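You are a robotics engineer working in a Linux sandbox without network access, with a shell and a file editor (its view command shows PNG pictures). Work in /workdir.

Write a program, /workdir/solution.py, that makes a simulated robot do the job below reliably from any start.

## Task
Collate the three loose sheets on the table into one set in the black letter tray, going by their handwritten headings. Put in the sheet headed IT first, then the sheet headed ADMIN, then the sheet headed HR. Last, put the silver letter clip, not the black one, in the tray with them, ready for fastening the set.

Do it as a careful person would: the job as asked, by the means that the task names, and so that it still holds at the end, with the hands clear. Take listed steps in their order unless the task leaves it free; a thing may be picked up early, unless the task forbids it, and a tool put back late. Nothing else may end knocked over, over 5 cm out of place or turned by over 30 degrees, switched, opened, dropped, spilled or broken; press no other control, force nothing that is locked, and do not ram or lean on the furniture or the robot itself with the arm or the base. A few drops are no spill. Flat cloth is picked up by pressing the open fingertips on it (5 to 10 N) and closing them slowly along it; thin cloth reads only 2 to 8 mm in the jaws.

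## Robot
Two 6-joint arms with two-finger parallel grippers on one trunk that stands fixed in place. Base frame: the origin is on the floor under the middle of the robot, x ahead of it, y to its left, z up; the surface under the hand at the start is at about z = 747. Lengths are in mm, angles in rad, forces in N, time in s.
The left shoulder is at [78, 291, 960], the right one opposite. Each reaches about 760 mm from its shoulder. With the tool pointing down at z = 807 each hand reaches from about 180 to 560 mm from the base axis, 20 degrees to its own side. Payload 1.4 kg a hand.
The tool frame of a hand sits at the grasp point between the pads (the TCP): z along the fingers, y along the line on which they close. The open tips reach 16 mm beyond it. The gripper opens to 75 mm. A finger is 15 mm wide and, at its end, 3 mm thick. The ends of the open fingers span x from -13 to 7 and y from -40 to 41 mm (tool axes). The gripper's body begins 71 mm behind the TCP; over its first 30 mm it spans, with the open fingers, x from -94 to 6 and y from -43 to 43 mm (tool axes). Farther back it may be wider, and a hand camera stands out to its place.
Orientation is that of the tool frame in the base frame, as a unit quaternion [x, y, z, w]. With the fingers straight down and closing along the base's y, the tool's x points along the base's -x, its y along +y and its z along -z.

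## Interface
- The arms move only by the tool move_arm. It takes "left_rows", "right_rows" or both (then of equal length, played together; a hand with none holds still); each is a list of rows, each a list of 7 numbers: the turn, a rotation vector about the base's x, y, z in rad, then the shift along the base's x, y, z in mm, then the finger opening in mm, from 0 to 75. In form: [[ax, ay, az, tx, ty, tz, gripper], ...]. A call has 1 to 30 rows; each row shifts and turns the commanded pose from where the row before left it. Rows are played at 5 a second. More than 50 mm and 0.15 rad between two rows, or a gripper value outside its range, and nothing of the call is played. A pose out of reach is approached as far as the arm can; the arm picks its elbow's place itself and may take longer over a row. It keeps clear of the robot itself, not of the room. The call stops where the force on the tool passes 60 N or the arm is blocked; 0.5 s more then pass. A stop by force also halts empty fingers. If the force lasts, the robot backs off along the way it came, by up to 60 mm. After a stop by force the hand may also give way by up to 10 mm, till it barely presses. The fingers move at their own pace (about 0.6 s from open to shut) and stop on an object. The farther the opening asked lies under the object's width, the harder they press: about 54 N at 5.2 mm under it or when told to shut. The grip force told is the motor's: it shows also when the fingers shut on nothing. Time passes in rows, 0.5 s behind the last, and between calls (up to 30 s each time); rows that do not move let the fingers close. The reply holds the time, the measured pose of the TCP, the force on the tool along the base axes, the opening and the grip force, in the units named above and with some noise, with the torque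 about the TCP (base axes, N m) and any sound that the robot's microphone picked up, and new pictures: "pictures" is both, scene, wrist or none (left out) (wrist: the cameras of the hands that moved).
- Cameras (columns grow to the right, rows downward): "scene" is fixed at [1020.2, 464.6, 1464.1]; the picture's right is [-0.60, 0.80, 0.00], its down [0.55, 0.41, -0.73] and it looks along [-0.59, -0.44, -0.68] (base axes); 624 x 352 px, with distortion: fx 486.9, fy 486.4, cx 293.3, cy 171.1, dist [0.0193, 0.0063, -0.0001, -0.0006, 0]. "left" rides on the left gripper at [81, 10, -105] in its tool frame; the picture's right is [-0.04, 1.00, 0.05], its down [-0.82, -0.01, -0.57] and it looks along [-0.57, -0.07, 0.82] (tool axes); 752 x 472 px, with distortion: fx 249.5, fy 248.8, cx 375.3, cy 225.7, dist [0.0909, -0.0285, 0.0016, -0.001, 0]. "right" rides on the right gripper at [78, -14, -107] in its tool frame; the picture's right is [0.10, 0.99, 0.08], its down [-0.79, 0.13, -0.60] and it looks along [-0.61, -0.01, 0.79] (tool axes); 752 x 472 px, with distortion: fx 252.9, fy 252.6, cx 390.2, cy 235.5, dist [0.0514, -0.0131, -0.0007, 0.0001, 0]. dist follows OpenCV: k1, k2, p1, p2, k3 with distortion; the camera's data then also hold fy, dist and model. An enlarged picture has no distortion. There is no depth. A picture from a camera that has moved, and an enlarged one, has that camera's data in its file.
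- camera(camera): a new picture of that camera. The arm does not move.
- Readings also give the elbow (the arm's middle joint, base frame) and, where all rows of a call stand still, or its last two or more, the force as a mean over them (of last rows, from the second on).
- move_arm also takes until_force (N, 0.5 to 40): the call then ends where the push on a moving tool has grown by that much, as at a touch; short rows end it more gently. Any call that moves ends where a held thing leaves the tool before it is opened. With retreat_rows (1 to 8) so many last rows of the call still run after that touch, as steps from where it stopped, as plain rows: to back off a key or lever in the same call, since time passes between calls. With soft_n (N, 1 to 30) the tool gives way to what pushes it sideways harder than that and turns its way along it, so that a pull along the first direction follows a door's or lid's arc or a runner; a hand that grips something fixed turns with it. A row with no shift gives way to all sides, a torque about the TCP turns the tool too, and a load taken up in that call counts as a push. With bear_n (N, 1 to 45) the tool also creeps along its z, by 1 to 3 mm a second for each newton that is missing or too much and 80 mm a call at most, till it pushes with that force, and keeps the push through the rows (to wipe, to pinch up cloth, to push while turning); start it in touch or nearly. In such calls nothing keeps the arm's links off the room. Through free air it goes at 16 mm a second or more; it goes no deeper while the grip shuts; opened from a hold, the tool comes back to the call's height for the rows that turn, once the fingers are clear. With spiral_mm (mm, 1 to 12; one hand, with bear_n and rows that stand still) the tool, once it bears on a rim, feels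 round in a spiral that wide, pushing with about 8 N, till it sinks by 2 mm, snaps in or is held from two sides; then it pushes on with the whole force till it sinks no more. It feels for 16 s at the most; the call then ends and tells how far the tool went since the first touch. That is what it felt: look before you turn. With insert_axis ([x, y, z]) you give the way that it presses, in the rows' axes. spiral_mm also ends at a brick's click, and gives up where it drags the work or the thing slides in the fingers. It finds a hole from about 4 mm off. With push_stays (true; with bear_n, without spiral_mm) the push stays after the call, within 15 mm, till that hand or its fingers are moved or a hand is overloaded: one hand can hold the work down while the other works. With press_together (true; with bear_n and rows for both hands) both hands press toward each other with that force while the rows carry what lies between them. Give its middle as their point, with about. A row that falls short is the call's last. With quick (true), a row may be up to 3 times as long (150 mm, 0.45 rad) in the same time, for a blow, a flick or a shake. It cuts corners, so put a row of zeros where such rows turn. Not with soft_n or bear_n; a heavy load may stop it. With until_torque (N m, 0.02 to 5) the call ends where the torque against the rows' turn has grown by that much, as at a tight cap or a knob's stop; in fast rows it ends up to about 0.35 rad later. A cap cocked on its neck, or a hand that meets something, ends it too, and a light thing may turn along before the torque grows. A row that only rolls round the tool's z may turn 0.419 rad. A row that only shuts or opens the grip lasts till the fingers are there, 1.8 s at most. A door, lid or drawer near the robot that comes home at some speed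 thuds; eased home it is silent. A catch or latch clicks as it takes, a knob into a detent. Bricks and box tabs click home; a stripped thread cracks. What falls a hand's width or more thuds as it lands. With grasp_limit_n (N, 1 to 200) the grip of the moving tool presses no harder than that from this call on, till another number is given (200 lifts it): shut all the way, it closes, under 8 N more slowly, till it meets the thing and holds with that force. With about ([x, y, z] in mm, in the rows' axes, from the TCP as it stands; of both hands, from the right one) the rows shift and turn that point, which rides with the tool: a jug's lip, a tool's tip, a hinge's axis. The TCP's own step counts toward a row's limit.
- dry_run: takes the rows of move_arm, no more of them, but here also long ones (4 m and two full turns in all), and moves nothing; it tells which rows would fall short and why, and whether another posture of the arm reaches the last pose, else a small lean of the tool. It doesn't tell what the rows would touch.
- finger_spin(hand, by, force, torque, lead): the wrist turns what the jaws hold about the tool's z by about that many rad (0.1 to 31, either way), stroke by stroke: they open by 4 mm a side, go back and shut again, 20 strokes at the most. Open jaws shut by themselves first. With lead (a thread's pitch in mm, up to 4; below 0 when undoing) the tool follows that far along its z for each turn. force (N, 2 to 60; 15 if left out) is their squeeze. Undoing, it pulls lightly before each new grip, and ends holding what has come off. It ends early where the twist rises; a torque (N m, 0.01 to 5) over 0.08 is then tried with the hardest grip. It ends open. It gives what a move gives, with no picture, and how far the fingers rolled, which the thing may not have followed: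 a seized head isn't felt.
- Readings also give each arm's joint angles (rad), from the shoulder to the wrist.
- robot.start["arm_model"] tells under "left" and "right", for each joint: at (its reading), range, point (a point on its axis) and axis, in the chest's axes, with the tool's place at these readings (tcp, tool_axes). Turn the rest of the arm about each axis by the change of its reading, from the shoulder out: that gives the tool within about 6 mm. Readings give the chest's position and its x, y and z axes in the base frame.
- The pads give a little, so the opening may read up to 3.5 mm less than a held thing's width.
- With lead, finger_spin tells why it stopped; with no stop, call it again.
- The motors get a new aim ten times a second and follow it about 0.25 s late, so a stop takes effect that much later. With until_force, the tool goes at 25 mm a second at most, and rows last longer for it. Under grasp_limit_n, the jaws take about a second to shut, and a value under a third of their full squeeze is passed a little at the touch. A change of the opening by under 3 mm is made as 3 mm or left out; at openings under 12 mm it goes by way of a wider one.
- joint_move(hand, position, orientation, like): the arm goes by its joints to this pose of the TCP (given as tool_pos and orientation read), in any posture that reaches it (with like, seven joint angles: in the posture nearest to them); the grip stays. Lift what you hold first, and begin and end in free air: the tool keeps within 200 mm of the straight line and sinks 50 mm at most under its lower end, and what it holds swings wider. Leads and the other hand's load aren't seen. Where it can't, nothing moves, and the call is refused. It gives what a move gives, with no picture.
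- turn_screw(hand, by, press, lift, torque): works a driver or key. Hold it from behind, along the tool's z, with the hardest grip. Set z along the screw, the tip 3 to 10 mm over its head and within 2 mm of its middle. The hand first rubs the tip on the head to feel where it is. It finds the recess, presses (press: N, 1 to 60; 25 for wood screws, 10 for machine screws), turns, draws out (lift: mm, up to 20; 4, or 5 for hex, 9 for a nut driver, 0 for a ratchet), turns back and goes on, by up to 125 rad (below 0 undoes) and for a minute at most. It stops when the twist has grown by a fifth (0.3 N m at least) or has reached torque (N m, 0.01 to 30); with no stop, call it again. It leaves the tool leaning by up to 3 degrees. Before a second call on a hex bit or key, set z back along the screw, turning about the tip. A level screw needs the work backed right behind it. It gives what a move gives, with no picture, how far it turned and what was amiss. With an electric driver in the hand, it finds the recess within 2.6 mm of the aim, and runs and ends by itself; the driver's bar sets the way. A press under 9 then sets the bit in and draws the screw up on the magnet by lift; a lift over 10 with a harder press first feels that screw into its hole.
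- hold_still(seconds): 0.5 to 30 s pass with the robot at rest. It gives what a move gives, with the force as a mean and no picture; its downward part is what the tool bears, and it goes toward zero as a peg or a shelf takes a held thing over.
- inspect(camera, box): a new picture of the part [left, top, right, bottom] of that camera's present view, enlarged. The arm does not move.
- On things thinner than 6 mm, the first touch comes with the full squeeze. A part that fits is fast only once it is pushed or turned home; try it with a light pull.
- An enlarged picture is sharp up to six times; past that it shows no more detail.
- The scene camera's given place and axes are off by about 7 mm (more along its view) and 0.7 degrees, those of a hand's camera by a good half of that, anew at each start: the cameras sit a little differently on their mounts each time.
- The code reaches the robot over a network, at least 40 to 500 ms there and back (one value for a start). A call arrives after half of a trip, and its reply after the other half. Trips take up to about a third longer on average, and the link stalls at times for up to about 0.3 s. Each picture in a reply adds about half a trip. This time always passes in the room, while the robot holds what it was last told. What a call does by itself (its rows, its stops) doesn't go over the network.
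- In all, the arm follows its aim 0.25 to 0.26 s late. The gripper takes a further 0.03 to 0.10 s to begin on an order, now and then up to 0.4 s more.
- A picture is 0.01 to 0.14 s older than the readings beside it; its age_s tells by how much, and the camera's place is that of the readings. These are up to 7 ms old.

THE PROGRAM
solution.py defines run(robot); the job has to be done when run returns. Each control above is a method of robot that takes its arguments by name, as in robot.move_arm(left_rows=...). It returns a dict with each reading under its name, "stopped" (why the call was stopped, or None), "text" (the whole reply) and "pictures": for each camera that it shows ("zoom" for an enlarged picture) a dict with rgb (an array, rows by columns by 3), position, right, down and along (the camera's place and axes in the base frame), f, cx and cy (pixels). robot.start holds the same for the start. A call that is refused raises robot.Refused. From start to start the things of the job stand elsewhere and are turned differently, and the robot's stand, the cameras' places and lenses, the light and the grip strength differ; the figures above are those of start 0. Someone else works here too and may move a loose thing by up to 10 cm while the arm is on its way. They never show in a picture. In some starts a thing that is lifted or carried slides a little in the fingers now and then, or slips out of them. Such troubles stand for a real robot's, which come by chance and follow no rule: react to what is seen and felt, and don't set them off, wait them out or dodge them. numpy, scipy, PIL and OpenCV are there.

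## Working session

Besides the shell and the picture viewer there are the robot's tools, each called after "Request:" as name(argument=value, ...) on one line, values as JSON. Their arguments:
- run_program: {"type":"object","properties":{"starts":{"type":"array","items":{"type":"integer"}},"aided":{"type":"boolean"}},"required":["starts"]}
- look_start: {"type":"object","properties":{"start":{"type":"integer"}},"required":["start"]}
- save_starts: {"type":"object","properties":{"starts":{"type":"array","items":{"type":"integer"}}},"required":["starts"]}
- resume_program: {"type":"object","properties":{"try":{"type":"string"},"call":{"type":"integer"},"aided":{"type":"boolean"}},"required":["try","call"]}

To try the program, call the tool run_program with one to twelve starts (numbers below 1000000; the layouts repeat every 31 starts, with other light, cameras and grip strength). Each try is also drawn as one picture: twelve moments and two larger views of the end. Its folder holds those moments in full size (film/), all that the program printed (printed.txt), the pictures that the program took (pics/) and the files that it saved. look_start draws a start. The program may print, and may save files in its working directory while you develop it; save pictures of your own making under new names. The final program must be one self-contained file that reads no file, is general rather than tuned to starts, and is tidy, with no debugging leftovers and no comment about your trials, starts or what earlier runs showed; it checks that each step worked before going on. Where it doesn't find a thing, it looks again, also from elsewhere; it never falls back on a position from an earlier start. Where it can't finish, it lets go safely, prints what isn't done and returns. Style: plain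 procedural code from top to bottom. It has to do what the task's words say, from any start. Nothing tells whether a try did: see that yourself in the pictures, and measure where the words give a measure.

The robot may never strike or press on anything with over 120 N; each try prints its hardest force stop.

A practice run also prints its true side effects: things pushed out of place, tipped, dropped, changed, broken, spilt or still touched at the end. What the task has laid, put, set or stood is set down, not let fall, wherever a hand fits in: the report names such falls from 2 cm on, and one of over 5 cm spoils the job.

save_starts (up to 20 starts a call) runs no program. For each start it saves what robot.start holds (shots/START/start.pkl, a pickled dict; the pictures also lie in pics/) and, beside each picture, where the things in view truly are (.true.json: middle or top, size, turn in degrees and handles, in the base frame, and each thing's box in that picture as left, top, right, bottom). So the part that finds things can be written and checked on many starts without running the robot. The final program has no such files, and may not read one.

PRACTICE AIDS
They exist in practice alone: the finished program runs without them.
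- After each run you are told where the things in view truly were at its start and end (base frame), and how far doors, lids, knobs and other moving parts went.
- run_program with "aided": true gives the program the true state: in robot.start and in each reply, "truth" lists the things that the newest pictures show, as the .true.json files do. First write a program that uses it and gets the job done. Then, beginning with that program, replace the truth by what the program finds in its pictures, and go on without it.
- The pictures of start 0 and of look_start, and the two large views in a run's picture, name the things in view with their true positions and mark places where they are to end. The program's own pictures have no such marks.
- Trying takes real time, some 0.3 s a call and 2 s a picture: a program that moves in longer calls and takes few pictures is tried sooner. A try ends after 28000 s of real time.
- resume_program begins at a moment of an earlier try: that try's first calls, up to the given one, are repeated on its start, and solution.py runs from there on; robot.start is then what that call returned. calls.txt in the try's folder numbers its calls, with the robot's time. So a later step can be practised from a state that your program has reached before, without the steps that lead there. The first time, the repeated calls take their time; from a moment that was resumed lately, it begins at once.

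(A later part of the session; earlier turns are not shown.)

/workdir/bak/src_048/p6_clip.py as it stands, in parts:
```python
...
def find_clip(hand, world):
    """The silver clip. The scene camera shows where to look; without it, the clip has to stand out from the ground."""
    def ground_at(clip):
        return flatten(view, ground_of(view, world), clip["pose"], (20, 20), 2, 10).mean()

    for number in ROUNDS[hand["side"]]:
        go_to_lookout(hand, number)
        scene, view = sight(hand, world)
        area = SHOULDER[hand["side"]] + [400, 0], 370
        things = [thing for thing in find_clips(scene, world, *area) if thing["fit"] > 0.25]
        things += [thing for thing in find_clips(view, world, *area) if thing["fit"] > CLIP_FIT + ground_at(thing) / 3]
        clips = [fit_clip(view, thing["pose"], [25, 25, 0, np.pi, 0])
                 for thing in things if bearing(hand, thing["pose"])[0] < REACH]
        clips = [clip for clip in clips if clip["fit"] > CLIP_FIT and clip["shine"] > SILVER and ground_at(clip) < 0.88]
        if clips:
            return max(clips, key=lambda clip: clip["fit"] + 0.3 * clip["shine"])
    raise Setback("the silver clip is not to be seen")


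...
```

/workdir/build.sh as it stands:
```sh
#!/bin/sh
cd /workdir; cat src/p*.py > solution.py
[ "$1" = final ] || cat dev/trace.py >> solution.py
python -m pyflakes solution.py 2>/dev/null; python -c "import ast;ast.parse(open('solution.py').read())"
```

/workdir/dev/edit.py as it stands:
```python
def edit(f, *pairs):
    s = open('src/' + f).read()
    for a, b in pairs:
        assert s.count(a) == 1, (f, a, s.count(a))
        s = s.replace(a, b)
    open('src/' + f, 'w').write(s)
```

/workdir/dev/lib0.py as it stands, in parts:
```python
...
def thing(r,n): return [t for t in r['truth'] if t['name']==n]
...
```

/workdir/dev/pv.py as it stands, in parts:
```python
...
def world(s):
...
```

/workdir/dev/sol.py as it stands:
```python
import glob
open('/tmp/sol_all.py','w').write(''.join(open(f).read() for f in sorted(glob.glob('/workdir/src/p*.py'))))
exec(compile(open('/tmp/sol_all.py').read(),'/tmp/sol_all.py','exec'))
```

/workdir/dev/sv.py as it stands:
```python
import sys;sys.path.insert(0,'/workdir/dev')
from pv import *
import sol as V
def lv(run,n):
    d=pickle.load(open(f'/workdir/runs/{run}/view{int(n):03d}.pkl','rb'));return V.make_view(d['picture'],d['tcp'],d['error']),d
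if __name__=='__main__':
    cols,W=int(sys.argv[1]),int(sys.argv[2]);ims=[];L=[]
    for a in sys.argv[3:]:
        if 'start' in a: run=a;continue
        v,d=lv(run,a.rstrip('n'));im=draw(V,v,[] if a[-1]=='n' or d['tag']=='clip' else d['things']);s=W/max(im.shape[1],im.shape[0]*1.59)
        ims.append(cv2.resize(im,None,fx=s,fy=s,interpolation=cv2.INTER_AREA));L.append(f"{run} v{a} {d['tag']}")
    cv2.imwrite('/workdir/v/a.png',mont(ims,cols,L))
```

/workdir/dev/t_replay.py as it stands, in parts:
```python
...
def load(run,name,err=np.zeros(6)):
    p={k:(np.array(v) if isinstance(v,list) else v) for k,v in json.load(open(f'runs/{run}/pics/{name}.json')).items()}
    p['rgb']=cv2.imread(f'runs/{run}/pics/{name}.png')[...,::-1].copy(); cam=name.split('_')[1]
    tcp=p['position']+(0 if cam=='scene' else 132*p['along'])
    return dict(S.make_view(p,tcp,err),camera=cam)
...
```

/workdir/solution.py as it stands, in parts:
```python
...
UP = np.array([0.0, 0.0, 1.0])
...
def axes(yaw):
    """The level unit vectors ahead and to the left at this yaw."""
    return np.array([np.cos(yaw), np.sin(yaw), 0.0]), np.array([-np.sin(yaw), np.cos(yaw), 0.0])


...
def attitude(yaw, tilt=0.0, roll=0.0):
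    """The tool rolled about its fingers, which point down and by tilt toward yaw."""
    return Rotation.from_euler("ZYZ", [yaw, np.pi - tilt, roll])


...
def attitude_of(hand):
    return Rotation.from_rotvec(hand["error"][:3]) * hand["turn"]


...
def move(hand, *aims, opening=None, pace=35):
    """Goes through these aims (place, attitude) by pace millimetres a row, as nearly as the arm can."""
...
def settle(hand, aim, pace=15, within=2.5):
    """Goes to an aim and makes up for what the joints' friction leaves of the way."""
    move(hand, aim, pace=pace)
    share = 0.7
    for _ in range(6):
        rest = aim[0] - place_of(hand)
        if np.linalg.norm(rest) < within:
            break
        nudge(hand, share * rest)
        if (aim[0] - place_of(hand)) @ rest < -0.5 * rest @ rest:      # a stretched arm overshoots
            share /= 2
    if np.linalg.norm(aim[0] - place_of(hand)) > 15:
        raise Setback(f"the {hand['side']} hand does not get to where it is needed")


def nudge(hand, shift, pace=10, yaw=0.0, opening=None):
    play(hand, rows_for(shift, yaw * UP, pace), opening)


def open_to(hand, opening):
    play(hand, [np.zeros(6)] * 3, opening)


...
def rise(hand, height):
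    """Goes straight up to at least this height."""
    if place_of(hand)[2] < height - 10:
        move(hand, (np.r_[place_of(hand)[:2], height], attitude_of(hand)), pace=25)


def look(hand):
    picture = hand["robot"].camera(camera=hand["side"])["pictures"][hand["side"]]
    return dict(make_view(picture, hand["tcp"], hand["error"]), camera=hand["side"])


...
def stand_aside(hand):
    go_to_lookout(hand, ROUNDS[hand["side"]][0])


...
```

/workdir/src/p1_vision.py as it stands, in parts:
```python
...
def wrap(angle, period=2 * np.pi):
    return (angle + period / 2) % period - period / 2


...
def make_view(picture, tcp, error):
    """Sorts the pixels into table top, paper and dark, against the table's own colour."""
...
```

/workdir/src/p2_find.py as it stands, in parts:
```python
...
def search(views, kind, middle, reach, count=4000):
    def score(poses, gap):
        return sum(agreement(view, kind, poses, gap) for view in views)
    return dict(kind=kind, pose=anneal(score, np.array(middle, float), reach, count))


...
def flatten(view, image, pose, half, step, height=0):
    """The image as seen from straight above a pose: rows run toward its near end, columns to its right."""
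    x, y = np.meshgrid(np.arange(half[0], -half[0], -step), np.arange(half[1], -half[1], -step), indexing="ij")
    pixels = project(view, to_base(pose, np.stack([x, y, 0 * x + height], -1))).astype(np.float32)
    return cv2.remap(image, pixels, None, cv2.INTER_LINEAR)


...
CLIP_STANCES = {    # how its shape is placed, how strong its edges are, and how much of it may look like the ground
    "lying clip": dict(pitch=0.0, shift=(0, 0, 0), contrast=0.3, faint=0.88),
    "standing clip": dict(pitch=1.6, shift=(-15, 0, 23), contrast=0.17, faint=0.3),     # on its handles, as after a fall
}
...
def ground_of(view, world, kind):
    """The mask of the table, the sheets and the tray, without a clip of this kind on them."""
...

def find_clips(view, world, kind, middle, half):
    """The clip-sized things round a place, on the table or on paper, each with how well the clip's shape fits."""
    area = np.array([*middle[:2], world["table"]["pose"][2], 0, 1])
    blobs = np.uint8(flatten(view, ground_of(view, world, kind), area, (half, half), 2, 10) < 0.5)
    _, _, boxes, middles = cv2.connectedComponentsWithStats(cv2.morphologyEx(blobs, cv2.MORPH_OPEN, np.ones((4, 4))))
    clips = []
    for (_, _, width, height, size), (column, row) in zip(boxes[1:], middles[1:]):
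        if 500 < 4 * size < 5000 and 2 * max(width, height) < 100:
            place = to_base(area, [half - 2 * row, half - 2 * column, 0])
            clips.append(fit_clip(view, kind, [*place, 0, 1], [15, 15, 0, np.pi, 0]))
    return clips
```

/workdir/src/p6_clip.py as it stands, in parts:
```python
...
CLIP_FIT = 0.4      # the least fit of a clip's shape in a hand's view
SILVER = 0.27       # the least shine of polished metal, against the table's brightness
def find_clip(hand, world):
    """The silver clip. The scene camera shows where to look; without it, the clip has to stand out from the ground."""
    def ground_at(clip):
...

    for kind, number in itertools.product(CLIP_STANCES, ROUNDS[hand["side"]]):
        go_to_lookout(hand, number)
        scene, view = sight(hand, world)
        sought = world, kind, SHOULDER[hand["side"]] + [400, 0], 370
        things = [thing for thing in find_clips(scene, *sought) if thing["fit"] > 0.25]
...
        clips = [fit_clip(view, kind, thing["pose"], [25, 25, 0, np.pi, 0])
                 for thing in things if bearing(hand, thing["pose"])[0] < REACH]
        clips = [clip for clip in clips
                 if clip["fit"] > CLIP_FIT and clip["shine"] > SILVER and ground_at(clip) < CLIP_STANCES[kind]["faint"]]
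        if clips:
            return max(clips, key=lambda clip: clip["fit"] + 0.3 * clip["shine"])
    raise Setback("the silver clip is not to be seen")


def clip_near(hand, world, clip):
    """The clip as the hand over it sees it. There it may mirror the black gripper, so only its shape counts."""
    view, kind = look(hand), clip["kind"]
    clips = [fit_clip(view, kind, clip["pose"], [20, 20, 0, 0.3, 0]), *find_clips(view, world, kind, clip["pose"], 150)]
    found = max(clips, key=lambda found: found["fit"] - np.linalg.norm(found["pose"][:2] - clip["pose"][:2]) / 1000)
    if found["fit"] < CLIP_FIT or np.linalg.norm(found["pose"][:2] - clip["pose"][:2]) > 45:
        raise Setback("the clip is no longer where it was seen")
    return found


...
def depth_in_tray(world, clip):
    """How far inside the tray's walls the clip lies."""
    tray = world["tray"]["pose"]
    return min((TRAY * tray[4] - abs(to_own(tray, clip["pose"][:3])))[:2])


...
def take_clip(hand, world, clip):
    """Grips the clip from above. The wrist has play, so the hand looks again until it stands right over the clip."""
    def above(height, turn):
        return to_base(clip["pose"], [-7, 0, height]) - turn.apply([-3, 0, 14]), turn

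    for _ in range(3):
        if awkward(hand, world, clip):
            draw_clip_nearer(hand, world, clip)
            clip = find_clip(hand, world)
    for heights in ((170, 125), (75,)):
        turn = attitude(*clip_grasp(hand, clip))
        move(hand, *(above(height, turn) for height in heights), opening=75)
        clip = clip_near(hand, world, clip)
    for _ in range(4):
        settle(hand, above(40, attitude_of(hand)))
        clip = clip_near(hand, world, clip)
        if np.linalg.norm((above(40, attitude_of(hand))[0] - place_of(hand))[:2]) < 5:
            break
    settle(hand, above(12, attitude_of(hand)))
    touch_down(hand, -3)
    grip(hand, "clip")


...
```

```bash
cd /workdir && grep -E "clips|Setback|TRUE|In the tray|/grip|open_to|stopped" runs/058_start1038/log.txt | sed 's/\[\[.*\]\]1.0//' | cut -c1-150; sed -n '/take_clip/,$p' runs/058_start1038/log.txt | head -34 | cut -c1-130
```

```text
## TRUE survey [504,110,740] 46  ([389.0, 351.0, 994.0], 96.0)
In the tray: the sheet headed IT.
In the tray: the sheet headed ADMIN.
In the tray: the sheet headed HR.
Setback: the silver clip is not to be seen
   69 let_go/open_to l [0,0,0] -> [303.1 189.  758. ] F [-2,0,1] w 73.9  
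## clips find_clip v39 lying clip(306,186,743 -145.9) fit0.58 shine0.61 hand [-135,-137,267]
## clips clip_near v40 lying clip(303,178,743 -144.9) fit0.62 shine0.57 hand [-14,-6,128]
## clips clip_near v41 lying clip(303,177,743 -143.9) fit0.60 shine0.57 hand [-8,-1,77]
## clips clip_near v42 lying clip(317,149,743 -127.0) fit0.42 shine0.59 hand [-20,-26,38]
## clips clip_near v43 lying clip(343,160,743 -133.0) fit0.45 shine0.73 hand [20,-14,40]
## clips clip_near v44 lying clip(366,163,743 -169.3) fit0.42 shine0.67 hand [16,-4,40]
## clips clip_near v45 lying clip(387,153,743 -159.7) fit0.44 shine0.62 hand [10,-16,40]
   112 add_clip/take_clip/grip l [0,0,0] -> [391.8 163.6 754.8] F [0,2,7] w 0.0  
Setback: the clip is not in the fingers
## clips find_clip v50 lying clip(347,251,743 -149.1) fit0.57 shine0.35 hand [-59,-121,266]
## clips clip_near v51 lying clip(346,244,743 -149.9) fit0.60 shine0.65 hand [-12,-6,128]
## clips clip_near v52 lying clip(344,243,743 -147.7) fit0.59 shine0.62 hand [-11,0,76]
## clips clip_near v53 lying clip(345,243,743 -147.7) fit0.61 shine0.53 hand [-7,-1,40]
   137 add_clip/take_clip/grip l [0,0,0] -> [346.2 249.  755.3] F [1,0,2] w 49.7  
## TRUE take_clip [593,71,740] 47  ([347.0, 250.0, 748.0], 210.0)
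   156 add_clip/set_clip_down/open_to l [0,0,0] -> [554.9  58.6 768.5] F [0,0,2] w 65.5  
## clips find_clip v57 lying clip(556,57,743 -165.1) fit0.55 shine0.68 hand [131,-367,270]
   173 add_clip/put_tray_back/put_tray_back/grip l [0,0,0] -> [505.8 155.4 796.4] F [-4,1,0] w 2.9  
   177 add_clip/put_tray_back/put_tray_back/open_to l [0,0,0] -> [402.1 206.1 791.6] F [0,-2,2] w 39.8  
## TRUE put_tray_back [504,110,740] 47  ([464.0, 104.0, 753.0], 196.0)
## TRUE add_clip [504,110,740] 47  ([464.0, 104.0, 753.0], 196.0)
In the tray: the silver clip.
   78 add_clip/take_clip/move l [-26,-185,-141] -> [304.7 198.5 882.8] F [0,1,3] w 74.9  
## clips clip_near v40 lying clip(303,178,743 -144.9) fit0.62 shine0.57 hand [-14,-6,128]
   80 add_clip/take_clip/move l [-2,-9,-53] -> [302.9 189.6 831.1] F [0,0,2] w 74.9  
## clips clip_near v41 lying clip(303,177,743 -143.9) fit0.60 shine0.57 hand [-8,-1,77]
   82 add_clip/take_clip/settle/move l [-1,-1,-37] -> [302.5 188.5 792.8] F [2,2,4] w 74.9  
## clips clip_near v42 lying clip(317,149,743 -127.0) fit0.42 shine0.59 hand [-20,-26,38]
   84 add_clip/take_clip/settle/move l [13,-26,2] -> [310.7 164.6 793.2] F [-3,4,1] w 74.9  
   85 add_clip/take_clip/settle/nudge l [3,-2,1] -> [311.6 164.1 793.8] F [-5,3,2] w 74.9  
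   86 add_clip/take_clip/settle/nudge l [3,-1,0] -> [313.3 162.7 794.3] F [-4,3,2] w 74.9  
## clips clip_near v43 lying clip(343,160,743 -133.0) fit0.45 shine0.73 hand [20,-14,40]
   88 add_clip/take_clip/settle/move l [29,10,0] -> [340.5 168.2 794.8] F [-5,2,1] w 74.9  
   89 add_clip/take_clip/settle/nudge l [1,3,0] -> [343.5 171.1 794.5] F [-6,1,0] w 74.9  
## clips clip_near v44 lying clip(366,163,743 -169.3) fit0.42 shine0.67 hand [16,-4,40]
   91 add_clip/take_clip/settle/move l [24,0,0] -> [366.2 171.9 794.9] F [-5,1,2] w 74.9  
## clips clip_near v45 lying clip(387,153,743 -159.7) fit0.44 shine0.62 hand [10,-16,40]
   93 add_clip/take_clip/settle/move l [21,-9,-28] -> [390.6 163.8 773.9] F [-6,2,5] w 74.9  
   94 add_clip/take_clip/settle/nudge l [-2,-1,-5] -> [393.9 162.  769.4] F [-1,2,4] w 74.9  
   95 add_clip/take_clip/settle/nudge l [-4,1,-2] -> [392.  162.  765.7] F [0,1,6] w 74.9  
   96 add_clip/take_clip/settle/nudge l [-3,1,1] -> [391.8 162.2 764.9] F [1,1,4] w 74.9  
   97 add_clip/take_clip/settle/nudge l [-3,1,1] -> [382.8 164.4 760.2] F [3,-1,-1] w 74.9  
   98 add_clip/take_clip/settle/nudge l [2,0,2] -> [381.8 164.6 760.2] F [-2,0,0] w 74.9  
   99 add_clip/take_clip/settle/nudge l [2,-1,2] -> [383.7 164.  762.4] F [-2,0,0] w 74.9  
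   100 add_clip/take_clip/touch_down/nudge l [0,0,-3] -> [384.4 163.6 762.3] F [-3,1,2] w 74.9  
   101 add_clip/take_clip/touch_down/nudge l [0,0,-3] -> [384.7 163.4 761. ] F [-1,1,2] w 74.9  
   102 add_clip/take_clip/touch_down/nudge l [0,0,-3] -> [384.7 163.4 760.7] F [-3,1,4] w 74.9  
   103 add_clip/take_clip/touch_down/nudge l [0,0,-3] -> [385.8 163.  760.1] F [-3,2,6] w 74.9  
   104 add_clip/take_clip/touch_down/nudge l [0,0,-3] -> [387.6 162.7 759.5] F [-8,3,8] w 74.9  
   105 add_clip/take_clip/touch_down/nudge l [0,0,-3] -> [389.  162.  758.7] F [-4,1,8] w 74.9  
   106 add_clip/take_clip/touch_down/nudge l [0,0,-3] -> [392.9 160.7 756.5] F [-3,2,8] w 74.9  
   107 add_clip/take_clip/touch_down/nudge l [0,0,-3] -> [394.3 160.3 755.5] F [-2,1,8] w 74.9  
   108 add_clip/take_clip/touch_down/nudge l [0,0,-3] -> [394.3 160.3 755.3] F [-2,2,11] w 74.9  
   109 add_clip/take_clip/touch_down/nudge l [0,0,-3] -> [394.4 160.2 755. ] F [-6,3,13] w 74.9  
   110 add_clip/take_clip/touch_down/nudge l [0,0,10] -> [394.4 160.4 755.7] F [-4,1,7] w 74.9  
   111 add_clip/take_clip/touch_down/press/nudge l [0,0,0] -> [394.4 160.4 755.6] F [-5,2,8] w 74.9  
```

```bash
cd /workdir && export OMP_NUM_THREADS=1; python dev/sv.py 4 440 058_start1038 41 42 43 45; cat > dev/t_near.py <<'EOF'
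import sys,glob,re,pickle,numpy as np
sys.path.insert(0,'/workdir'); import solution as S
rows=[]
for f in sorted(glob.glob('runs/03[349]_*/log.txt')+glob.glob('runs/04*_*/log.txt')+glob.glob('runs/05*_*/log.txt')):
    prev=None
    for l in open(f):
        m=re.search(r'## clips (\w+) v(\d+) .*?clip\((-?\d+),(-?\d+),(-?\d+) (.*?)\) fit(\S+) shine(\S+) hand (\S+)',l)
        if not m: continue
        p=np.array([float(m[3]),float(m[4]),float(m[5]),np.radians(float(m[6])),1])
        if m[1]=='clip_near':
            d=pickle.load(open(f'{f[:-8]}/view{int(m[2]):03d}.pkl','rb')); v=S.make_view(d['picture'],d['tcp'],d['error'])
            g=S.flatten(v,S.ground_of(v,d['world'],'lying clip'),p,(20,20),2,10).mean()
            rows.append((f[5:-8],m[2],prev[0]=='find_clip',np.linalg.norm(p[:2]-prev[1][:2]),np.degrees(abs(S.wrap(p[3]-prev[1][3]))),float(m[7]),float(m[7])-prev[2],g,S.depth_in_tray(d['world'],dict(pose=p)),eval(m[9])[2]))
        prev=(m[1],p,float(m[7]))
pickle.dump(rows,open('/tmp/near.pkl','wb'))
for first in (True,False):
    A=np.array([r[3:8] for r in rows if r[2]==first]); print(first,len(A)); print(np.percentile(A,[0,2,10,50,90,98,100],axis=0).T.round(2).tolist())
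for r in rows:
    if not r[2] and r[3]>10 or r[5]<0.47 or r[7]>0.75: print(*r[:3],np.round(r[3:],2).tolist())
EOF
python dev/t_near.py
```

```text
True 106
[[1.41, 1.41, 2.53, 8.27, 15.54, 28.13, 30.89], [0.0, 0.1, 0.2, 1.35, 4.15, 38.49, 177.2], [0.54, 0.55, 0.57, 0.62, 0.72, 0.73, 0.74], [-0.06, -0.05, -0.02, 0.03, 0.17, 0.28, 0.29], [0.0, 0.01, 0.03, 0.26, 0.3, 0.33, 0.62]]
False 192
[[0.0, 0.0, 1.0, 2.24, 8.06, 28.3, 31.91], [0.0, 0.0, 0.21, 1.2, 4.47, 9.69, 36.3], [0.42, 0.5, 0.57, 0.64, 0.7, 0.74, 0.75], [-0.18, -0.08, -0.04, 0.0, 0.07, 0.09, 0.1], [0.0, 0.0, 0.03, 0.16, 0.29, 0.53, 0.97]]
034_start155 62 False [31.91, 0.8, 0.54, -0.07, 0.5, -51.9, 39.0]
034_start155 63 False [30.41, 4.2, 0.57, 0.03, 0.12, -71.49, 40.0]
044_start77 74 False [11.4, 2.3, 0.55, -0.12, 0.2, -115.43, 68.0]
045_start128 61 False [28.64, 1.4, 0.66, -0.07, 0.04, -80.53, 59.0]
045_start355 61 False [14.87, 0.8, 0.63, -0.01, 0.28, -57.94, 63.0]
045_start66 65 False [14.32, 2.0, 0.7, -0.03, 0.05, -87.75, 62.0]
045_start66 86 False [11.4, 1.8, 0.7, -0.02, 0.05, -103.84, 65.0]
046_start128 61 False [11.0, 2.3, 0.73, 0.01, 0.04, -87.06, 69.0]
058_start1038 42 False [31.3, 16.9, 0.42, -0.18, 0.85, -33.88, 38.0]
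058_start1038 43 False [28.23, 6.0, 0.45, 0.03, 0.78, -22.63, 40.0]
058_start1038 44 False [23.19, 36.3, 0.42, -0.03, 0.62, -8.05, 40.0]
058_start1038 45 False [23.26, 9.6, 0.44, 0.02, 0.97, 14.06, 40.0]
```

View /workdir/v/a.png

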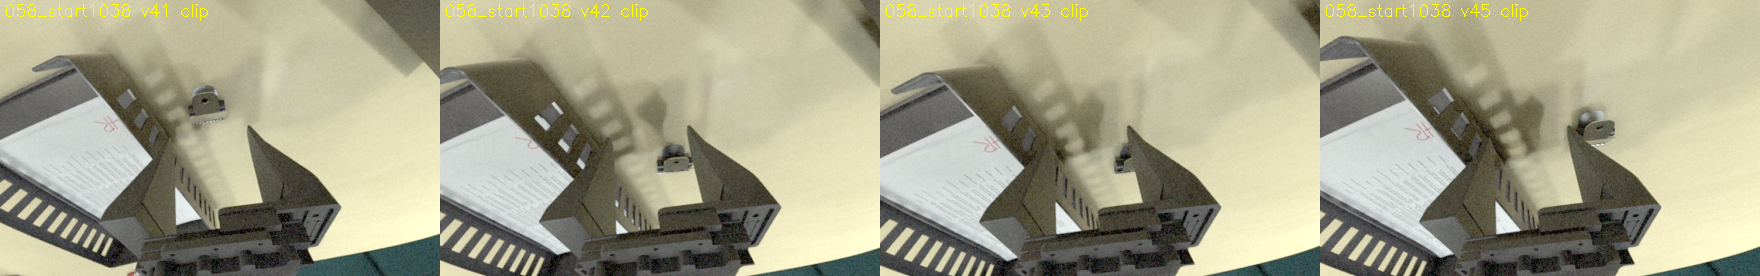

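```bash
cd /workdir && python - <<'EOF'
import pickle,numpy as np
rows=pickle.load(open('/tmp/near.pkl','rb'))
for k in (3,5):
    print(k,[(r[0],r[1],round(r[5]-r[7]/k,2)) for r in sorted(rows,key=lambda r:r[5]-r[7]/k)[:10]])
EOF
```

```text
3 [('058_start1038', '45', np.float32(0.12)), ('058_start1038', '42', np.float32(0.14)), ('058_start1038', '43', np.float32(0.19)), ('058_start1038', '44', np.float32(0.21)), ('044_start77', '84', np.float32(0.34)), ('034_start155', '62', np.float32(0.37)), ('046_start74', '68', np.float32(0.43)), ('047_start128', '72', np.float32(0.43)), ('044_start77', '75', np.float32(0.45)), ('034_start162', '61', np.float32(0.45))]
5 [('058_start1038', '45', np.float32(0.25)), ('058_start1038', '42', np.float32(0.25)), ('058_start1038', '43', np.float32(0.29)), ('058_start1038', '44', np.float32(0.3)), ('044_start77', '84', np.float32(0.43)), ('034_start155', '62', np.float32(0.44)), ('046_start74', '68', np.float32(0.47)), ('047_start128', '72', np.float32(0.48)), ('041_start1007', '69', np.float32(0.48)), ('044_start77', '75', np.float32(0.48))]
```

```bash
cd /workdir && export OMP_NUM_THREADS=1 && PYTHONPATH=dev python - <<'EOF'
from edit import edit
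edit('p2_find.py',
 ('''def find_clips(''', '''def ground_at(view, world, clip):
    """The share of the clip that looks like the ground."""
    return flatten(view, ground_of(view, world, clip["kind"]), clip["pose"], (20, 20), 2, 10).mean()


def find_clips('''))
edit('p6_clip.py',
 ('''    def ground_at(clip):
        return flatten(view, ground_of(view, world, kind), clip["pose"], (20, 20), 2, 10).mean()

''', ''),
 ('''        things += [thing for thing in find_clips(view, *sought) if thing["fit"] > CLIP_FIT + ground_at(thing) / 3]''',
  '''        things += [thing for thing in find_clips(view, *sought)
                   if thing["fit"] > CLIP_FIT + ground_at(view, world, thing) / 3]'''),
 ('''        clips = [clip for clip in clips
                 if clip["fit"] > CLIP_FIT and clip["shine"] > SILVER and ground_at(clip) < CLIP_STANCES[kind]["faint"]]''',
  '''        clips = [clip for clip in clips if clip["fit"] > CLIP_FIT and clip["shine"] > SILVER
                 and ground_at(view, world, clip) < CLIP_STANCES[kind]["faint"]]'''),
 ('''    view, kind = look(hand), clip["kind"]
''', '''    def offset(found):
        return np.linalg.norm(found["pose"][:2] - clip["pose"][:2])

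    view, kind = look(hand), clip["kind"]
'''),
 ('found["fit"] - np.linalg.norm(found["pose"][:2] - clip["pose"][:2]) / 1000', 'found["fit"] - offset(found) / 1000'),
 ('if found["fit"] < CLIP_FIT or np.linalg.norm(found["pose"][:2] - clip["pose"][:2]) > 45:',
  'if found["fit"] < CLIP_FIT + ground_at(view, world, found) / 5 or offset(found) > 45:'),
 ('''    for _ in range(4):
        try:''', '''    for _ in range(6):
        try:'''))
EOF
cat > dev/stand_up.py <<'EOF'
def file_sheet(hands, world, heading):
    if heading != 'HR': return
    hand = hands['left']; stand_aside(hands['right']); z = world['tray']['pose'][2]
    for _ in range(5):
        clip = find_clip(hand, world); take_clip(hand, world, clip); nudge(hand, 60 * UP)
        toward = attitude_of(hand).apply([1, 0, 0]) @ axes(clip['pose'][3])[0] > 0
        turn = attitude(0.35, 1.42) if toward else attitude(1.7, -1.35)
        move(hand, (np.array([470, 440, z + 150]), turn)); settle(hand, (np.array([470, 440, z + (88 if toward else 85)]), turn), within=4)
        open_to(hand, 70); rise(hand, z + 200); stand_aside(hand)
        T = hand['robot'].camera(camera='scene')['truth'] + hand['robot'].camera(camera='left')['truth']
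        c = [d['centre'] for d in T if d['name'] == 'letter clip' and d['centre'][0] < 900][0]
        print('## DROPPED', toward, c, c[2] - z)
        if c[2] - z > 17: return
EOF
./build.sh && cat dev/stand_up.py >> solution.py
```

```text
(no output)
```

Request:
run_program(starts=[1028,1029,1035,1039], aided=true)

```text
start 1028: the program ran to its end; ended at 693 s after 430 calls; force stops 0; side effects: none; picture: runs/059_start1028/film.png
truly, at the start (base frame, mm): document middle [269.0, 263.0, 754.0], its own corners [[88.0, 278.0, 755.0], [195.0, 97.0, 756.0], [451.0, 248.0, 754.0], [344.0, 429.0, 760.0]], 100% lying open; tray top [486.0, 99.0, 758.0], turned -44.0 degrees; document middle [695.0, -72.0, 754.0], its own corners [[542.0, -170.0, 755.0], [737.0, -249.0, 754.0], [848.0, 27.0, 754.0], [653.0, 105.0, 758.0]], 100% lying open; document middle [750.0, -29.0, 754.0], its own corners [[586.0, -106.0, 754.0], [768.0, -210.0, 755.0], [915.0, 48.0, 757.0], [732.0, 152.0, 757.0]], 100% lying open; letter clip middle [493.0, 405.0, 761.0], turned 136.0 degrees; silver clip jaw middle [498.0, 410.0, 766.0], turned to -0.0 degrees (shut 0.0, open 30.0); letter tray middle [486.0, 99.0, 787.0], turned -44.0 degrees
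truly, at the end (base frame, mm): document middle [269.0, 263.0, 754.0], its own corners [[88.0, 278.0, 755.0], [195.0, 97.0, 756.0], [451.0, 248.0, 754.0], [344.0, 429.0, 760.0]], 100% lying open; tray top [486.0, 99.0, 758.0], turned -44.0 degrees; document middle [695.0, -72.0, 754.0], its own corners [[542.0, -170.0, 755.0], [737.0, -249.0, 754.0], [848.0, 27.0, 754.0], [653.0, 105.0, 758.0]], 100% lying open; document middle [750.0, -29.0, 754.0], its own corners [[586.0, -106.0, 754.0], [768.0, -210.0, 755.0], [915.0, 48.0, 757.0], [732.0, 152.0, 757.0]], 100% lying open; letter clip middle [442.0, 82.0, 765.0], turned 179.0 degrees; silver clip jaw middle [442.0, 89.0, 770.0], turned to -0.0 degrees (shut 0.0, open 30.0); letter tray middle [486.0, 99.0, 787.0], turned -44.0 degrees
truly, parts that move: silver clip jaw turns from 0 (shut) to 30 (open) degrees: -0 at the start, -0 to -0 on the way, -0 at the end

start 1029: the program ran to its end; ended at 730 s after 408 calls; force stops 0; side effects: none; picture: runs/059_start1029/film.png
truly, at the start (base frame, mm): document middle [279.0, 277.0, 756.0], its own corners [[97.0, 282.0, 757.0], [213.0, 107.0, 758.0], [461.0, 271.0, 756.0], [345.0, 446.0, 761.0]], 100% lying open; tray top [504.0, 124.0, 759.0], turned -41.0 degrees; document middle [722.0, -37.0, 756.0], its own corners [[575.0, -144.0, 757.0], [774.0, -211.0, 756.0], [868.0, 70.0, 756.0], [669.0, 137.0, 760.0]], 100% lying open; document middle [775.0, 10.0, 756.0], its own corners [[614.0, -76.0, 756.0], [802.0, -170.0, 757.0], [935.0, 96.0, 759.0], [747.0, 190.0, 759.0]], 100% lying open; letter clip middle [471.0, 417.0, 763.0], turned 67.0 degrees; silver clip jaw middle [477.0, 414.0, 768.0], turned to -0.0 degrees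 (shut 0.0, open 30.0); letter tray middle [504.0, 124.0, 787.0], turned -41.0 degrees
truly, at the end (base frame, mm): document middle [277.0, 275.0, 756.0], its own corners [[96.0, 284.0, 757.0], [209.0, 107.0, 758.0], [459.0, 266.0, 756.0], [346.0, 443.0, 761.0]], 100% lying open; tray top [505.0, 123.0, 759.0], turned -41.0 degrees; document middle [722.0, -37.0, 756.0], its own corners [[575.0, -144.0, 757.0], [774.0, -211.0, 756.0], [868.0, 70.0, 756.0], [669.0, 137.0, 760.0]], 100% lying open; document middle [775.0, 10.0, 756.0], its own corners [[614.0, -76.0, 756.0], [802.0, -170.0, 757.0], [935.0, 96.0, 759.0], [747.0, 190.0, 759.0]], 100% lying open; letter clip middle [447.0, 97.0, 770.0], turned 65.0 degrees; silver clip jaw middle [444.0, 99.0, 762.0], turned to -0.0 degrees (shut 0.0, open 30.0); letter tray middle [505.0, 123.0, 787.0], turned -41.0 degrees
truly, parts that move: silver clip jaw turns from 0 (shut) to 30 (open) degrees: -0 at the start, -0 to -0 on the way, -0 at the end

start 1035: the program ran to its end; ended at 270 s after 150 calls; force stops 0; side effects: letter clip was let fall 4 cm into its place; picture: runs/059_start1035/film.png
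truly, at the start (base frame, mm): document middle [256.0, 269.0, 754.0], its own corners [[75.0, 288.0, 755.0], [178.0, 105.0, 756.0], [437.0, 250.0, 759.0], [334.0, 433.0, 760.0]], 100% lying open; tray top [464.0, 99.0, 758.0], turned -45.0 degrees; document middle [671.0, -75.0, 754.0], its own corners [[519.0, -174.0, 755.0], [714.0, -251.0, 754.0], [823.0, 25.0, 754.0], [628.0, 102.0, 760.0]], 100% lying open; document middle [726.0, -34.0, 754.0], its own corners [[560.0, -108.0, 754.0], [741.0, -215.0, 755.0], [892.0, 41.0, 757.0], [712.0, 147.0, 757.0]], 100% lying open; letter clip middle [442.0, 461.0, 761.0], turned 106.0 degrees; letter tray middle [464.0, 99.0, 789.0], turned -45.0 degrees; silver clip jaw middle [449.0, 463.0, 766.0], turned to -0.0 degrees (shut 0.0, open 30.0)
truly, at the end (base frame, mm): document middle [257.0, 269.0, 754.0], its own corners [[76.0, 288.0, 755.0], [179.0, 105.0, 756.0], [438.0, 250.0, 759.0], [335.0, 432.0, 760.0]], 100% lying open; tray top [473.0, 112.0, 758.0], turned -48.0 degrees; document middle [671.0, -75.0, 754.0], its own corners [[519.0, -174.0, 755.0], [714.0, -251.0, 754.0], [823.0, 25.0, 754.0], [628.0, 102.0, 760.0]], 100% lying open; document middle [726.0, -34.0, 754.0], its own corners [[560.0, -108.0, 754.0], [741.0, -215.0, 755.0], [892.0, 41.0, 757.0], [712.0, 147.0, 757.0]], 100% lying open; letter clip middle [481.0, 376.0, 765.0], turned -133.0 degrees; silver clip jaw middle [483.0, 373.0, 757.0], turned to -0.0 degrees (shut 0.0, open 30.0); letter tray middle [473.0, 112.0, 789.0], turned -48.0 degrees
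truly, parts that move: silver clip jaw turns from 0 (shut) to 30 (open) degrees: -0 at the start, -0 to -0 on the way, -0 at the end

start 1039: the program ran to its end; ended at 312 s after 142 calls; force stops 0; side effects: letter clip was dropped, not set down; letter clip was let fall 5 cm into its place; picture: runs/059_start1039/film.png
truly, at the start (base frame, mm): document middle [261.0, 286.0, 751.0], its own corners [[79.0, 284.0, 752.0], [201.0, 114.0, 753.0], [442.0, 287.0, 750.0], [320.0, 457.0, 756.0]], 100% lying open; tray top [491.0, 141.0, 754.0], turned -38.0 degrees; document middle [715.0, -11.0, 751.0], its own corners [[572.0, -124.0, 752.0], [773.0, -183.0, 750.0], [858.0, 102.0, 751.0], [656.0, 161.0, 754.0]], 100% lying open; document middle [766.0, 38.0, 751.0], its own corners [[609.0, -54.0, 750.0], [800.0, -140.0, 752.0], [923.0, 130.0, 753.0], [732.0, 217.0, 754.0]], 100% lying open; letter clip middle [435.0, 444.0, 758.0], turned 71.0 degrees; letter tray middle [491.0, 141.0, 782.0], turned -38.0 degrees; silver clip jaw middle [442.0, 442.0, 763.0], turned to -0.0 degrees (shut 0.0, open 30.0)
truly, at the end (base frame, mm): document middle [261.0, 286.0, 751.0], its own corners [[79.0, 284.0, 752.0], [201.0, 114.0, 753.0], [442.0, 287.0, 750.0], [320.0, 457.0, 756.0]], 100% lying open; tray top [491.0, 141.0, 754.0], turned -38.0 degrees; document middle [715.0, -11.0, 751.0], its own corners [[572.0, -124.0, 752.0], [773.0, -183.0, 750.0], [858.0, 102.0, 751.0], [656.0, 161.0, 754.0]], 100% lying open; document middle [766.0, 38.0, 751.0], its own corners [[609.0, -54.0, 750.0], [800.0, -140.0, 752.0], [923.0, 130.0, 753.0], [732.0, 217.0, 754.0]], 100% lying open; letter clip middle [465.0, 434.0, 775.0], turned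 112.0 degrees; silver clip jaw middle [460.0, 432.0, 782.0], turned to -0.0 degrees (shut 0.0, open 30.0); letter tray middle [491.0, 141.0, 782.0], turned -38.0 degrees
truly, parts that move: silver clip jaw turns from 0 (shut) to 30 (open) degrees: -0 at the start, -0 to -0 on the way, -0 at the end
```

```bash
cd /workdir; cp bak/final_c.py solution.py; for s in 1028 1029; do echo == $s; grep -E "Setback|DROPPED|standing" runs/059_start$s/log.txt | cut -c1-130; done; for s in 1035 1039; do echo == $s; grep -E "clips|Setback|DROPPED" runs/059_start$s/log.txt | cut -c1-130; grep " find_clip l v" runs/059_start$s/log.txt | sed -n 2,6p | cut -c1-90; done
```

```text
== 1028
## DROPPED True [418.0, 413.0, 765.0] 6.093038491493417
Setback: the clip is not in the fingers
Setback: the clip is not in the fingers
## DROPPED True [496.0, 557.0, 761.0] 2.0930384914934166
## DROPPED True [507.0, 493.0, 778.0] 19.093038491493417
## clips find_clip v61 standing clip(500,483,759 147.5) fit0.40 shine0.67 hand [83,179,247]
## clips clip_near v62 standing clip(507,485,759 -80.0) fit0.56 shine0.77 hand [9,2,133]
## clips clip_near v63 standing clip(498,503,759 119.3) fit0.59 shine0.73 hand [-14,2,62]
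## clips clip_near v64 standing clip(488,512,759 117.6) fit0.59 shine0.81 hand [-19,-4,39]
## clips clip_near v65 standing clip(496,508,759 104.5) fit0.55 shine0.56 hand [-1,5,41]
## clips clip_near v66 standing clip(486,517,759 117.0) fit0.57 shine0.81 hand [-19,-5,42]
## clips clip_near v67 standing clip(477,528,759 116.4) fit0.51 shine0.83 hand [-21,-4,41]
Setback: the clip is not in the fingers
Setback: the silver clip is not to be seen
Setback: the silver clip is not to be seen
Setback: the silver clip is not to be seen
Setback: the silver clip is not to be seen
Setback: the silver clip is not to be seen
== 1029
## DROPPED True [425.0, 333.0, 763.0] 4.1094260449681315
## DROPPED False [483.0, 447.0, 763.0] 4.1094260449681315
## DROPPED True [459.0, 523.0, 763.0] 4.1094260449681315
## DROPPED False [484.0, 384.0, 763.0] 4.1094260449681315
## DROPPED True [455.0, 522.0, 780.0] 21.10942604496813
## clips find_clip v66 standing clip(467,516,759 -50.6) fit0.51 shine0.97 hand [-26,-33,203]
## clips clip_near v67 standing clip(448,540,759 -67.8) fit0.54 shine0.70 hand [19,9,125]
## clips clip_near v68 standing clip(461,501,759 104.1) fit0.53 shine0.72 hand [45,6,66]
## clips clip_near v69 standing clip(481,519,759 85.0) fit0.53 shine0.76 hand [-26,18,40]
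## clips clip_near v70 standing clip(463,510,759 86.8) fit0.54 shine0.59 hand [3,-17,38]
## clips clip_near v71 standing clip(452,518,759 97.7) fit0.49 shine0.70 hand [-17,-8,40]
## clips clip_near v72 standing clip(455,512,759 84.3) fit0.58 shine0.62 hand [-1,2,40]
Setback: the silver clip is not to be seen
Setback: the silver clip is not to be seen
Setback: the silver clip is not to be seen
Setback: the silver clip is not to be seen
Setback: the silver clip is not to be seen
Setback: the silver clip is not to be seen
== 1035
## clips find_clip v7 lying clip(442,455,757 -170.0) fit0.58 shine0.64 hand [117,62,241]
## clips clip_near v8 lying clip(442,461,757 -163.8) fit0.62 shine0.60 hand [-5,6,128]
## clips clip_near v9 lying clip(440,463,757 -165.6) fit0.58 shine0.48 hand [-11,2,79]
## clips clip_near v10 lying clip(441,462,757 -163.2) fit0.65 shine0.38 hand [-6,-1,40]
## DROPPED True [552.0, 415.0, 761.0] 4.464763263661212
## clips find_clip v14 lying clip(546,408,757 161.6) fit0.62 shine0.69 hand [190,93,252]
## clips clip_near v15 lying clip(559,406,757 158.3) fit0.57 shine0.50 hand [22,17,124]
## clips clip_near v16 lying clip(565,406,757 160.0) fit0.63 shine0.40 hand [0,1,72]
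## clips clip_near v17 lying clip(563,404,757 162.1) fit0.66 shine0.39 hand [-8,-2,40]
## DROPPED True [483.0, 378.0, 765.0] 8.464763263661212
## clips find_clip v21 lying clip(462,371,757 167.3) fit0.54 shine0.73 hand [126,15,252]
## clips clip_near v22 lying clip(485,370,757 133.0) fit0.47 shine0.40 hand [8,12,127]
## clips clip_near v23 lying clip(483,368,757 140.3) fit0.54 shine0.49 hand [-7,-1,79]
## clips clip_near v24 lying clip(482,369,757 141.4) fit0.49 shine0.54 hand [-9,1,41]
Setback: the clip is not in the fingers
## clips find_clip v29 lying clip(459,373,757 159.3) fit0.54 shine0.67 hand [124,37,251]
Setback: the clip is no longer where it was seen
## clips find_clip v34 lying clip(459,373,757 160.1) fit0.52 shine0.66 hand [119,33,248]
Setback: the clip is no longer where it was seen
## clips find_clip v39 lying clip(459,373,757 160.5) fit0.51 shine0.68 hand [121,32,250]
Setback: the clip is no longer where it was seen
## clips find_clip v44 lying clip(459,370,757 166.8) fit0.52 shine0.72 hand [123,14,250]
Setback: the clip is no longer where it was seen
## clips find_clip v49 lying clip(459,372,757 160.8) fit0.53 shine0.69 hand [121,30,249]
Setback: the clip is no longer where it was seen
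## 41 find_clip l v11 v12 (0.1 5.2 0.2|0 -8 -10) 98/54 98/0 63/27 58/27 42/17
## 74 find_clip l v18 v19 (0.1 5.1 0.5|0 -7 -9) 99/55 98/0 64/27 58/32 41/14
## 103 find_clip l v26 v27 (0.2 5.1 0.2|-2 -8 -9) 98/54 97/0 65/28 56/38 38/15
## 112 find_clip l v31 v32 (0.2 5.1 0.2|-2 -8 -9) 98/54 98/0 66/28 55/42 38/14
## 121 find_clip l v36 v37 (0.2 5.1 0.3|-2 -8 -9) 98/53 97/0 65/28 55/35 38/16
== 1039
## clips find_clip v7 lying clip(431,447,751 158.9) fit0.60 shine0.66 hand [65,99,249]
## clips clip_near v8 lying clip(430,450,751 159.8) fit0.60 shine0.57 hand [-9,1,133]
## clips clip_near v9 lying clip(430,450,751 160.4) fit0.65 shine0.48 hand [-7,0,75]
## clips clip_near v10 lying clip(430,449,751 161.0) fit0.69 shine0.46 hand [-8,-1,40]
## DROPPED True [470.0, 436.0, 775.0] 23.59366473968953
## clips find_clip v14 lying clip(484,439,751 -154.0) fit0.61 shine0.77 hand [157,-11,258]
Setback: the clip is no longer where it was seen
## clips find_clip v19 lying clip(485,439,751 -154.4) fit0.60 shine0.73 hand [161,-15,256]
Setback: the clip is no longer where it was seen
## clips find_clip v24 lying clip(485,440,751 -154.2) fit0.62 shine0.74 hand [161,-13,259]
## clips clip_near v25 lying clip(472,437,751 -155.8) fit0.48 shine0.77 hand [-16,4,130]
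## clips clip_near v26 lying clip(478,438,751 -155.4) fit0.49 shine0.66 hand [-5,-1,75]
## clips clip_near v27 lying clip(483,439,751 -155.2) fit0.52 shine0.58 hand [-2,-2,42]
## clips clip_near v28 lying clip(482,438,751 -155.9) fit0.54 shine0.59 hand [-8,-2,40]
Setback: the clip is not in the fingers
## clips find_clip v32 lying clip(482,439,751 -155.1) fit0.62 shine0.76 hand [157,-11,255]
Setback: the clip is no longer where it was seen
## clips find_clip v37 lying clip(482,439,751 -155.3) fit0.61 shine0.80 hand [160,-9,255]
## clips clip_near v38 lying clip(465,446,751 -155.5) fit0.47 shine0.79 hand [-19,16,131]
## clips clip_near v39 lying clip(478,435,751 -156.3) fit0.53 shine0.59 hand [0,-15,69]
## clips clip_near v40 lying clip(480,435,751 -157.4) fit0.52 shine0.59 hand [-6,-2,42]
Setback: the clip is not in the fingers
## clips find_clip v44 lying clip(479,440,751 -158.1) fit0.62 shine0.77 hand [157,-1,255]
Setback: the clip is no longer where it was seen
## 41 find_clip l v11 v12 (1.0 1.2 -1.5|-3 -3 -4) 15/59 70/0 61/37 40/42 30/24
## 50 find_clip l v16 v17 (1.0 1.3 -1.2|-3 -1 -4) 26/60 71/0 58/39 45/46 33/26
## 59 find_clip l v21 v22 (1.1 1.3 -1.2|-4 -2 -3) 23/59 72/0 60/37 42/44 35/29
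## 89 find_clip l v29 v30 (1.0 1.3 -1.2|-3 -1 -4) 26/59 71/0 58/36 44/41 33/29
## 98 find_clip l v34 v35 (1.1 1.2 -1.3|-4 -2 -4) 28/62 72/0 60/40 44/47 32/29
```

```bash
cd /workdir && grep -B3 -E "not in the fingers" runs/059_start10{28,35,39}/log.txt | grep -E "grip" | cut -c1-150; grep -B16 -m1 "not in the fingers" runs/059_start1035/log.txt | cut -c1-120;  grep -A9 "clip_near v72" runs/059_start1029/log.txt | cut -c1-120; grep -E "add_clip/take_clip/grip|add_clip/set_clip_down/open" runs/059_start102[89]/log.txt | cut -c1-150; python dev/sv.py 4 440 059_start1039 25 26 28 40; cp v/a.png v/b.png; python dev/sv.py 4 440 059_start1035 22 24 30 35; cp v/a.png v/c.png; python dev/sv.py 4 440 059_start1028 62 63 65 67; python -c "
import cv2,numpy as np
cv2.imwrite('v/a.png',np.vstack([cv2.imread(f'v/{n}.png') for n in 'bca']))"
```

```text
runs/059_start1028/log.txt-   66 file_sheet/take_clip/grip l [0,0,0] -> [395.5 425.3 768.9] F [-2,-1,1] w 0.0  
runs/059_start1028/log.txt-   97 file_sheet/take_clip/grip l [0,0,0] -> [442.8 424.5 769.8] F [-1,0,1] w 31.2  
runs/059_start1028/log.txt-   244 add_clip/take_clip/grip l [0,0,0] -> [469.6 521.8 771. ] F [-4,-3,1] w 0.6  
runs/059_start1035/log.txt-   95 file_sheet/take_clip/grip l [0,0,0] -> [484.4 369.3 789.6] F [-2,0,12] w 0.0  
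runs/059_start1039/log.txt-   81 add_clip/take_clip/grip l [0,0,0] -> [490.7 442.  766.5] F [-1,0,2] w 0.6  
runs/059_start1039/log.txt-   123 add_clip/take_clip/grip l [0,0,0] -> [490.9 438.4 766.5] F [-3,-2,1] w 0.3  
## clips clip_near v24 lying clip(482,369,757 141.4) fit0.49 shine0.54 hand [-9,1,41]
   81 file_sheet/take_clip/settle/move l [-1,2,-29] -> [486.5 373.8 795.7] F [-2,0,5] w 74.4  
   82 file_sheet/take_clip/settle/nudge l [0,1,-3] -> [486.  374.7 794.5] F [-3,0,4] w 74.4  
   83 file_sheet/take_clip/settle/nudge l [0,0,-2] -> [485.5 375.3 793.6] F [2,2,4] w 74.4  
   84 file_sheet/take_clip/touch_down/nudge l [0,0,-3] -> [485.5 375.6 793. ] F [-1,1,6] w 74.4  
   85 file_sheet/take_clip/touch_down/nudge l [0,0,-3] -> [485.5 375.3 792.6] F [-3,0,7] w 74.4  
   86 file_sheet/take_clip/touch_down/nudge l [0,0,-3] -> [485.3 376.4 791.2] F [-1,1,8] w 74.4  
   87 file_sheet/take_clip/touch_down/nudge l [0,0,-3] -> [485.2 376.7 790.4] F [-5,0,8] w 74.4  
   88 file_sheet/take_clip/touch_down/nudge l [0,0,-3] -> [485.4 376.7 790.2] F [-1,1,10] w 74.4  
   89 file_sheet/take_clip/touch_down/nudge l [0,0,-3] -> [485.5 376.5 789.9] F [-2,1,11] w 74.4  
   90 file_sheet/take_clip/touch_down/nudge l [0,0,-3] -> [485.6 376.5 789.6] F [-3,1,13] w 74.4  
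   91 file_sheet/take_clip/touch_down/nudge l [0,0,-3] -> [485.5 376.7 789.4] F [-3,1,13] w 74.4  
   92 file_sheet/take_clip/touch_down/nudge l [0,0,-3] -> [485.5 376.5 788.7] F [-6,1,16] w 74.7  
   93 file_sheet/take_clip/touch_down/nudge l [0,0,10] -> [485.3 376.4 789.8] F [-2,1,11] w 74.4  
   94 file_sheet/take_clip/touch_down/press/nudge l [0,0,0] -> [485.3 376.4 789.7] F [-2,1,12] w 74.4  
   95 file_sheet/take_clip/grip l [0,0,0] -> [484.4 369.3 789.6] F [-2,0,12] w 0.0  
Setback: the clip is not in the fingers
## clips clip_near v72 standing clip(455,512,759 84.3) fit0.58 shine0.62 hand [-1,2,40]
   204 add_clip/take_clip/settle/move l [2,-6,-28] -> [453.3 517.7 805.3] F [-1,-1,2] w 74.9  
   205 add_clip/take_clip/settle/nudge l [-1,-4,-9] -> [456.3 512.3 796.4] F [-1,0,2] w 74.9  
   206 add_clip/take_clip/settle/nudge l [-4,0,-3] -> [450.2 508.5 790.4] F [1,0,0] w 74.9  
   207 add_clip/take_clip/settle/nudge l [1,2,1] -> [449.3 509.1 790.8] F [-5,-4,1] w 74.9  
   208 add_clip/take_clip/settle/nudge l [1,2,1] -> [451.8 510.8 792.9] F [-4,-3,1] w 74.9  
   209 add_clip/take_clip/touch_down/nudge l [0,0,-3] -> [451.4 510.9 791.5] F [-1,-2,2] w 74.9  
   210 add_clip/take_clip/touch_down/nudge l [0,0,-3] -> [451.7 511.1 789.2] F [-1,-1,1] w 74.9  
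   211 add_clip/take_clip/touch_down/nudge l [0,0,-3] -> [452.3 511.4 786.5] F [-2,-1,1] w 74.9  
   212 add_clip/take_clip/touch_down/nudge l [0,0,-3] -> [452.5 511.8 783.4] F [0,-1,1] w 74.9  
runs/059_start1028/log.txt:   244 add_clip/take_clip/grip l [0,0,0] -> [469.6 521.8 771. ] F [-4,-3,1] w 0.6  
runs/059_start1028/log.txt:   271 add_clip/take_clip/grip l [0,0,0] -> [467.5 487.3 770.5] F [2,0,3] w 49.5  
runs/059_start1028/log.txt:   292 add_clip/set_clip_down/open_to l [0,0,0] -> [439.1  87.9 774.8] F [-3,2,2] w 65.4  
runs/059_start1029/log.txt:   221 add_clip/take_clip/grip l [0,0,0] -> [456.3 514.6 774.4] F [1,0,2] w 44.2  
runs/059_start1029/log.txt:   243 add_clip/set_clip_down/open_to l [0,0,0] -> [465.  113.  778.3] F [0,0,2] w 60.0  
```

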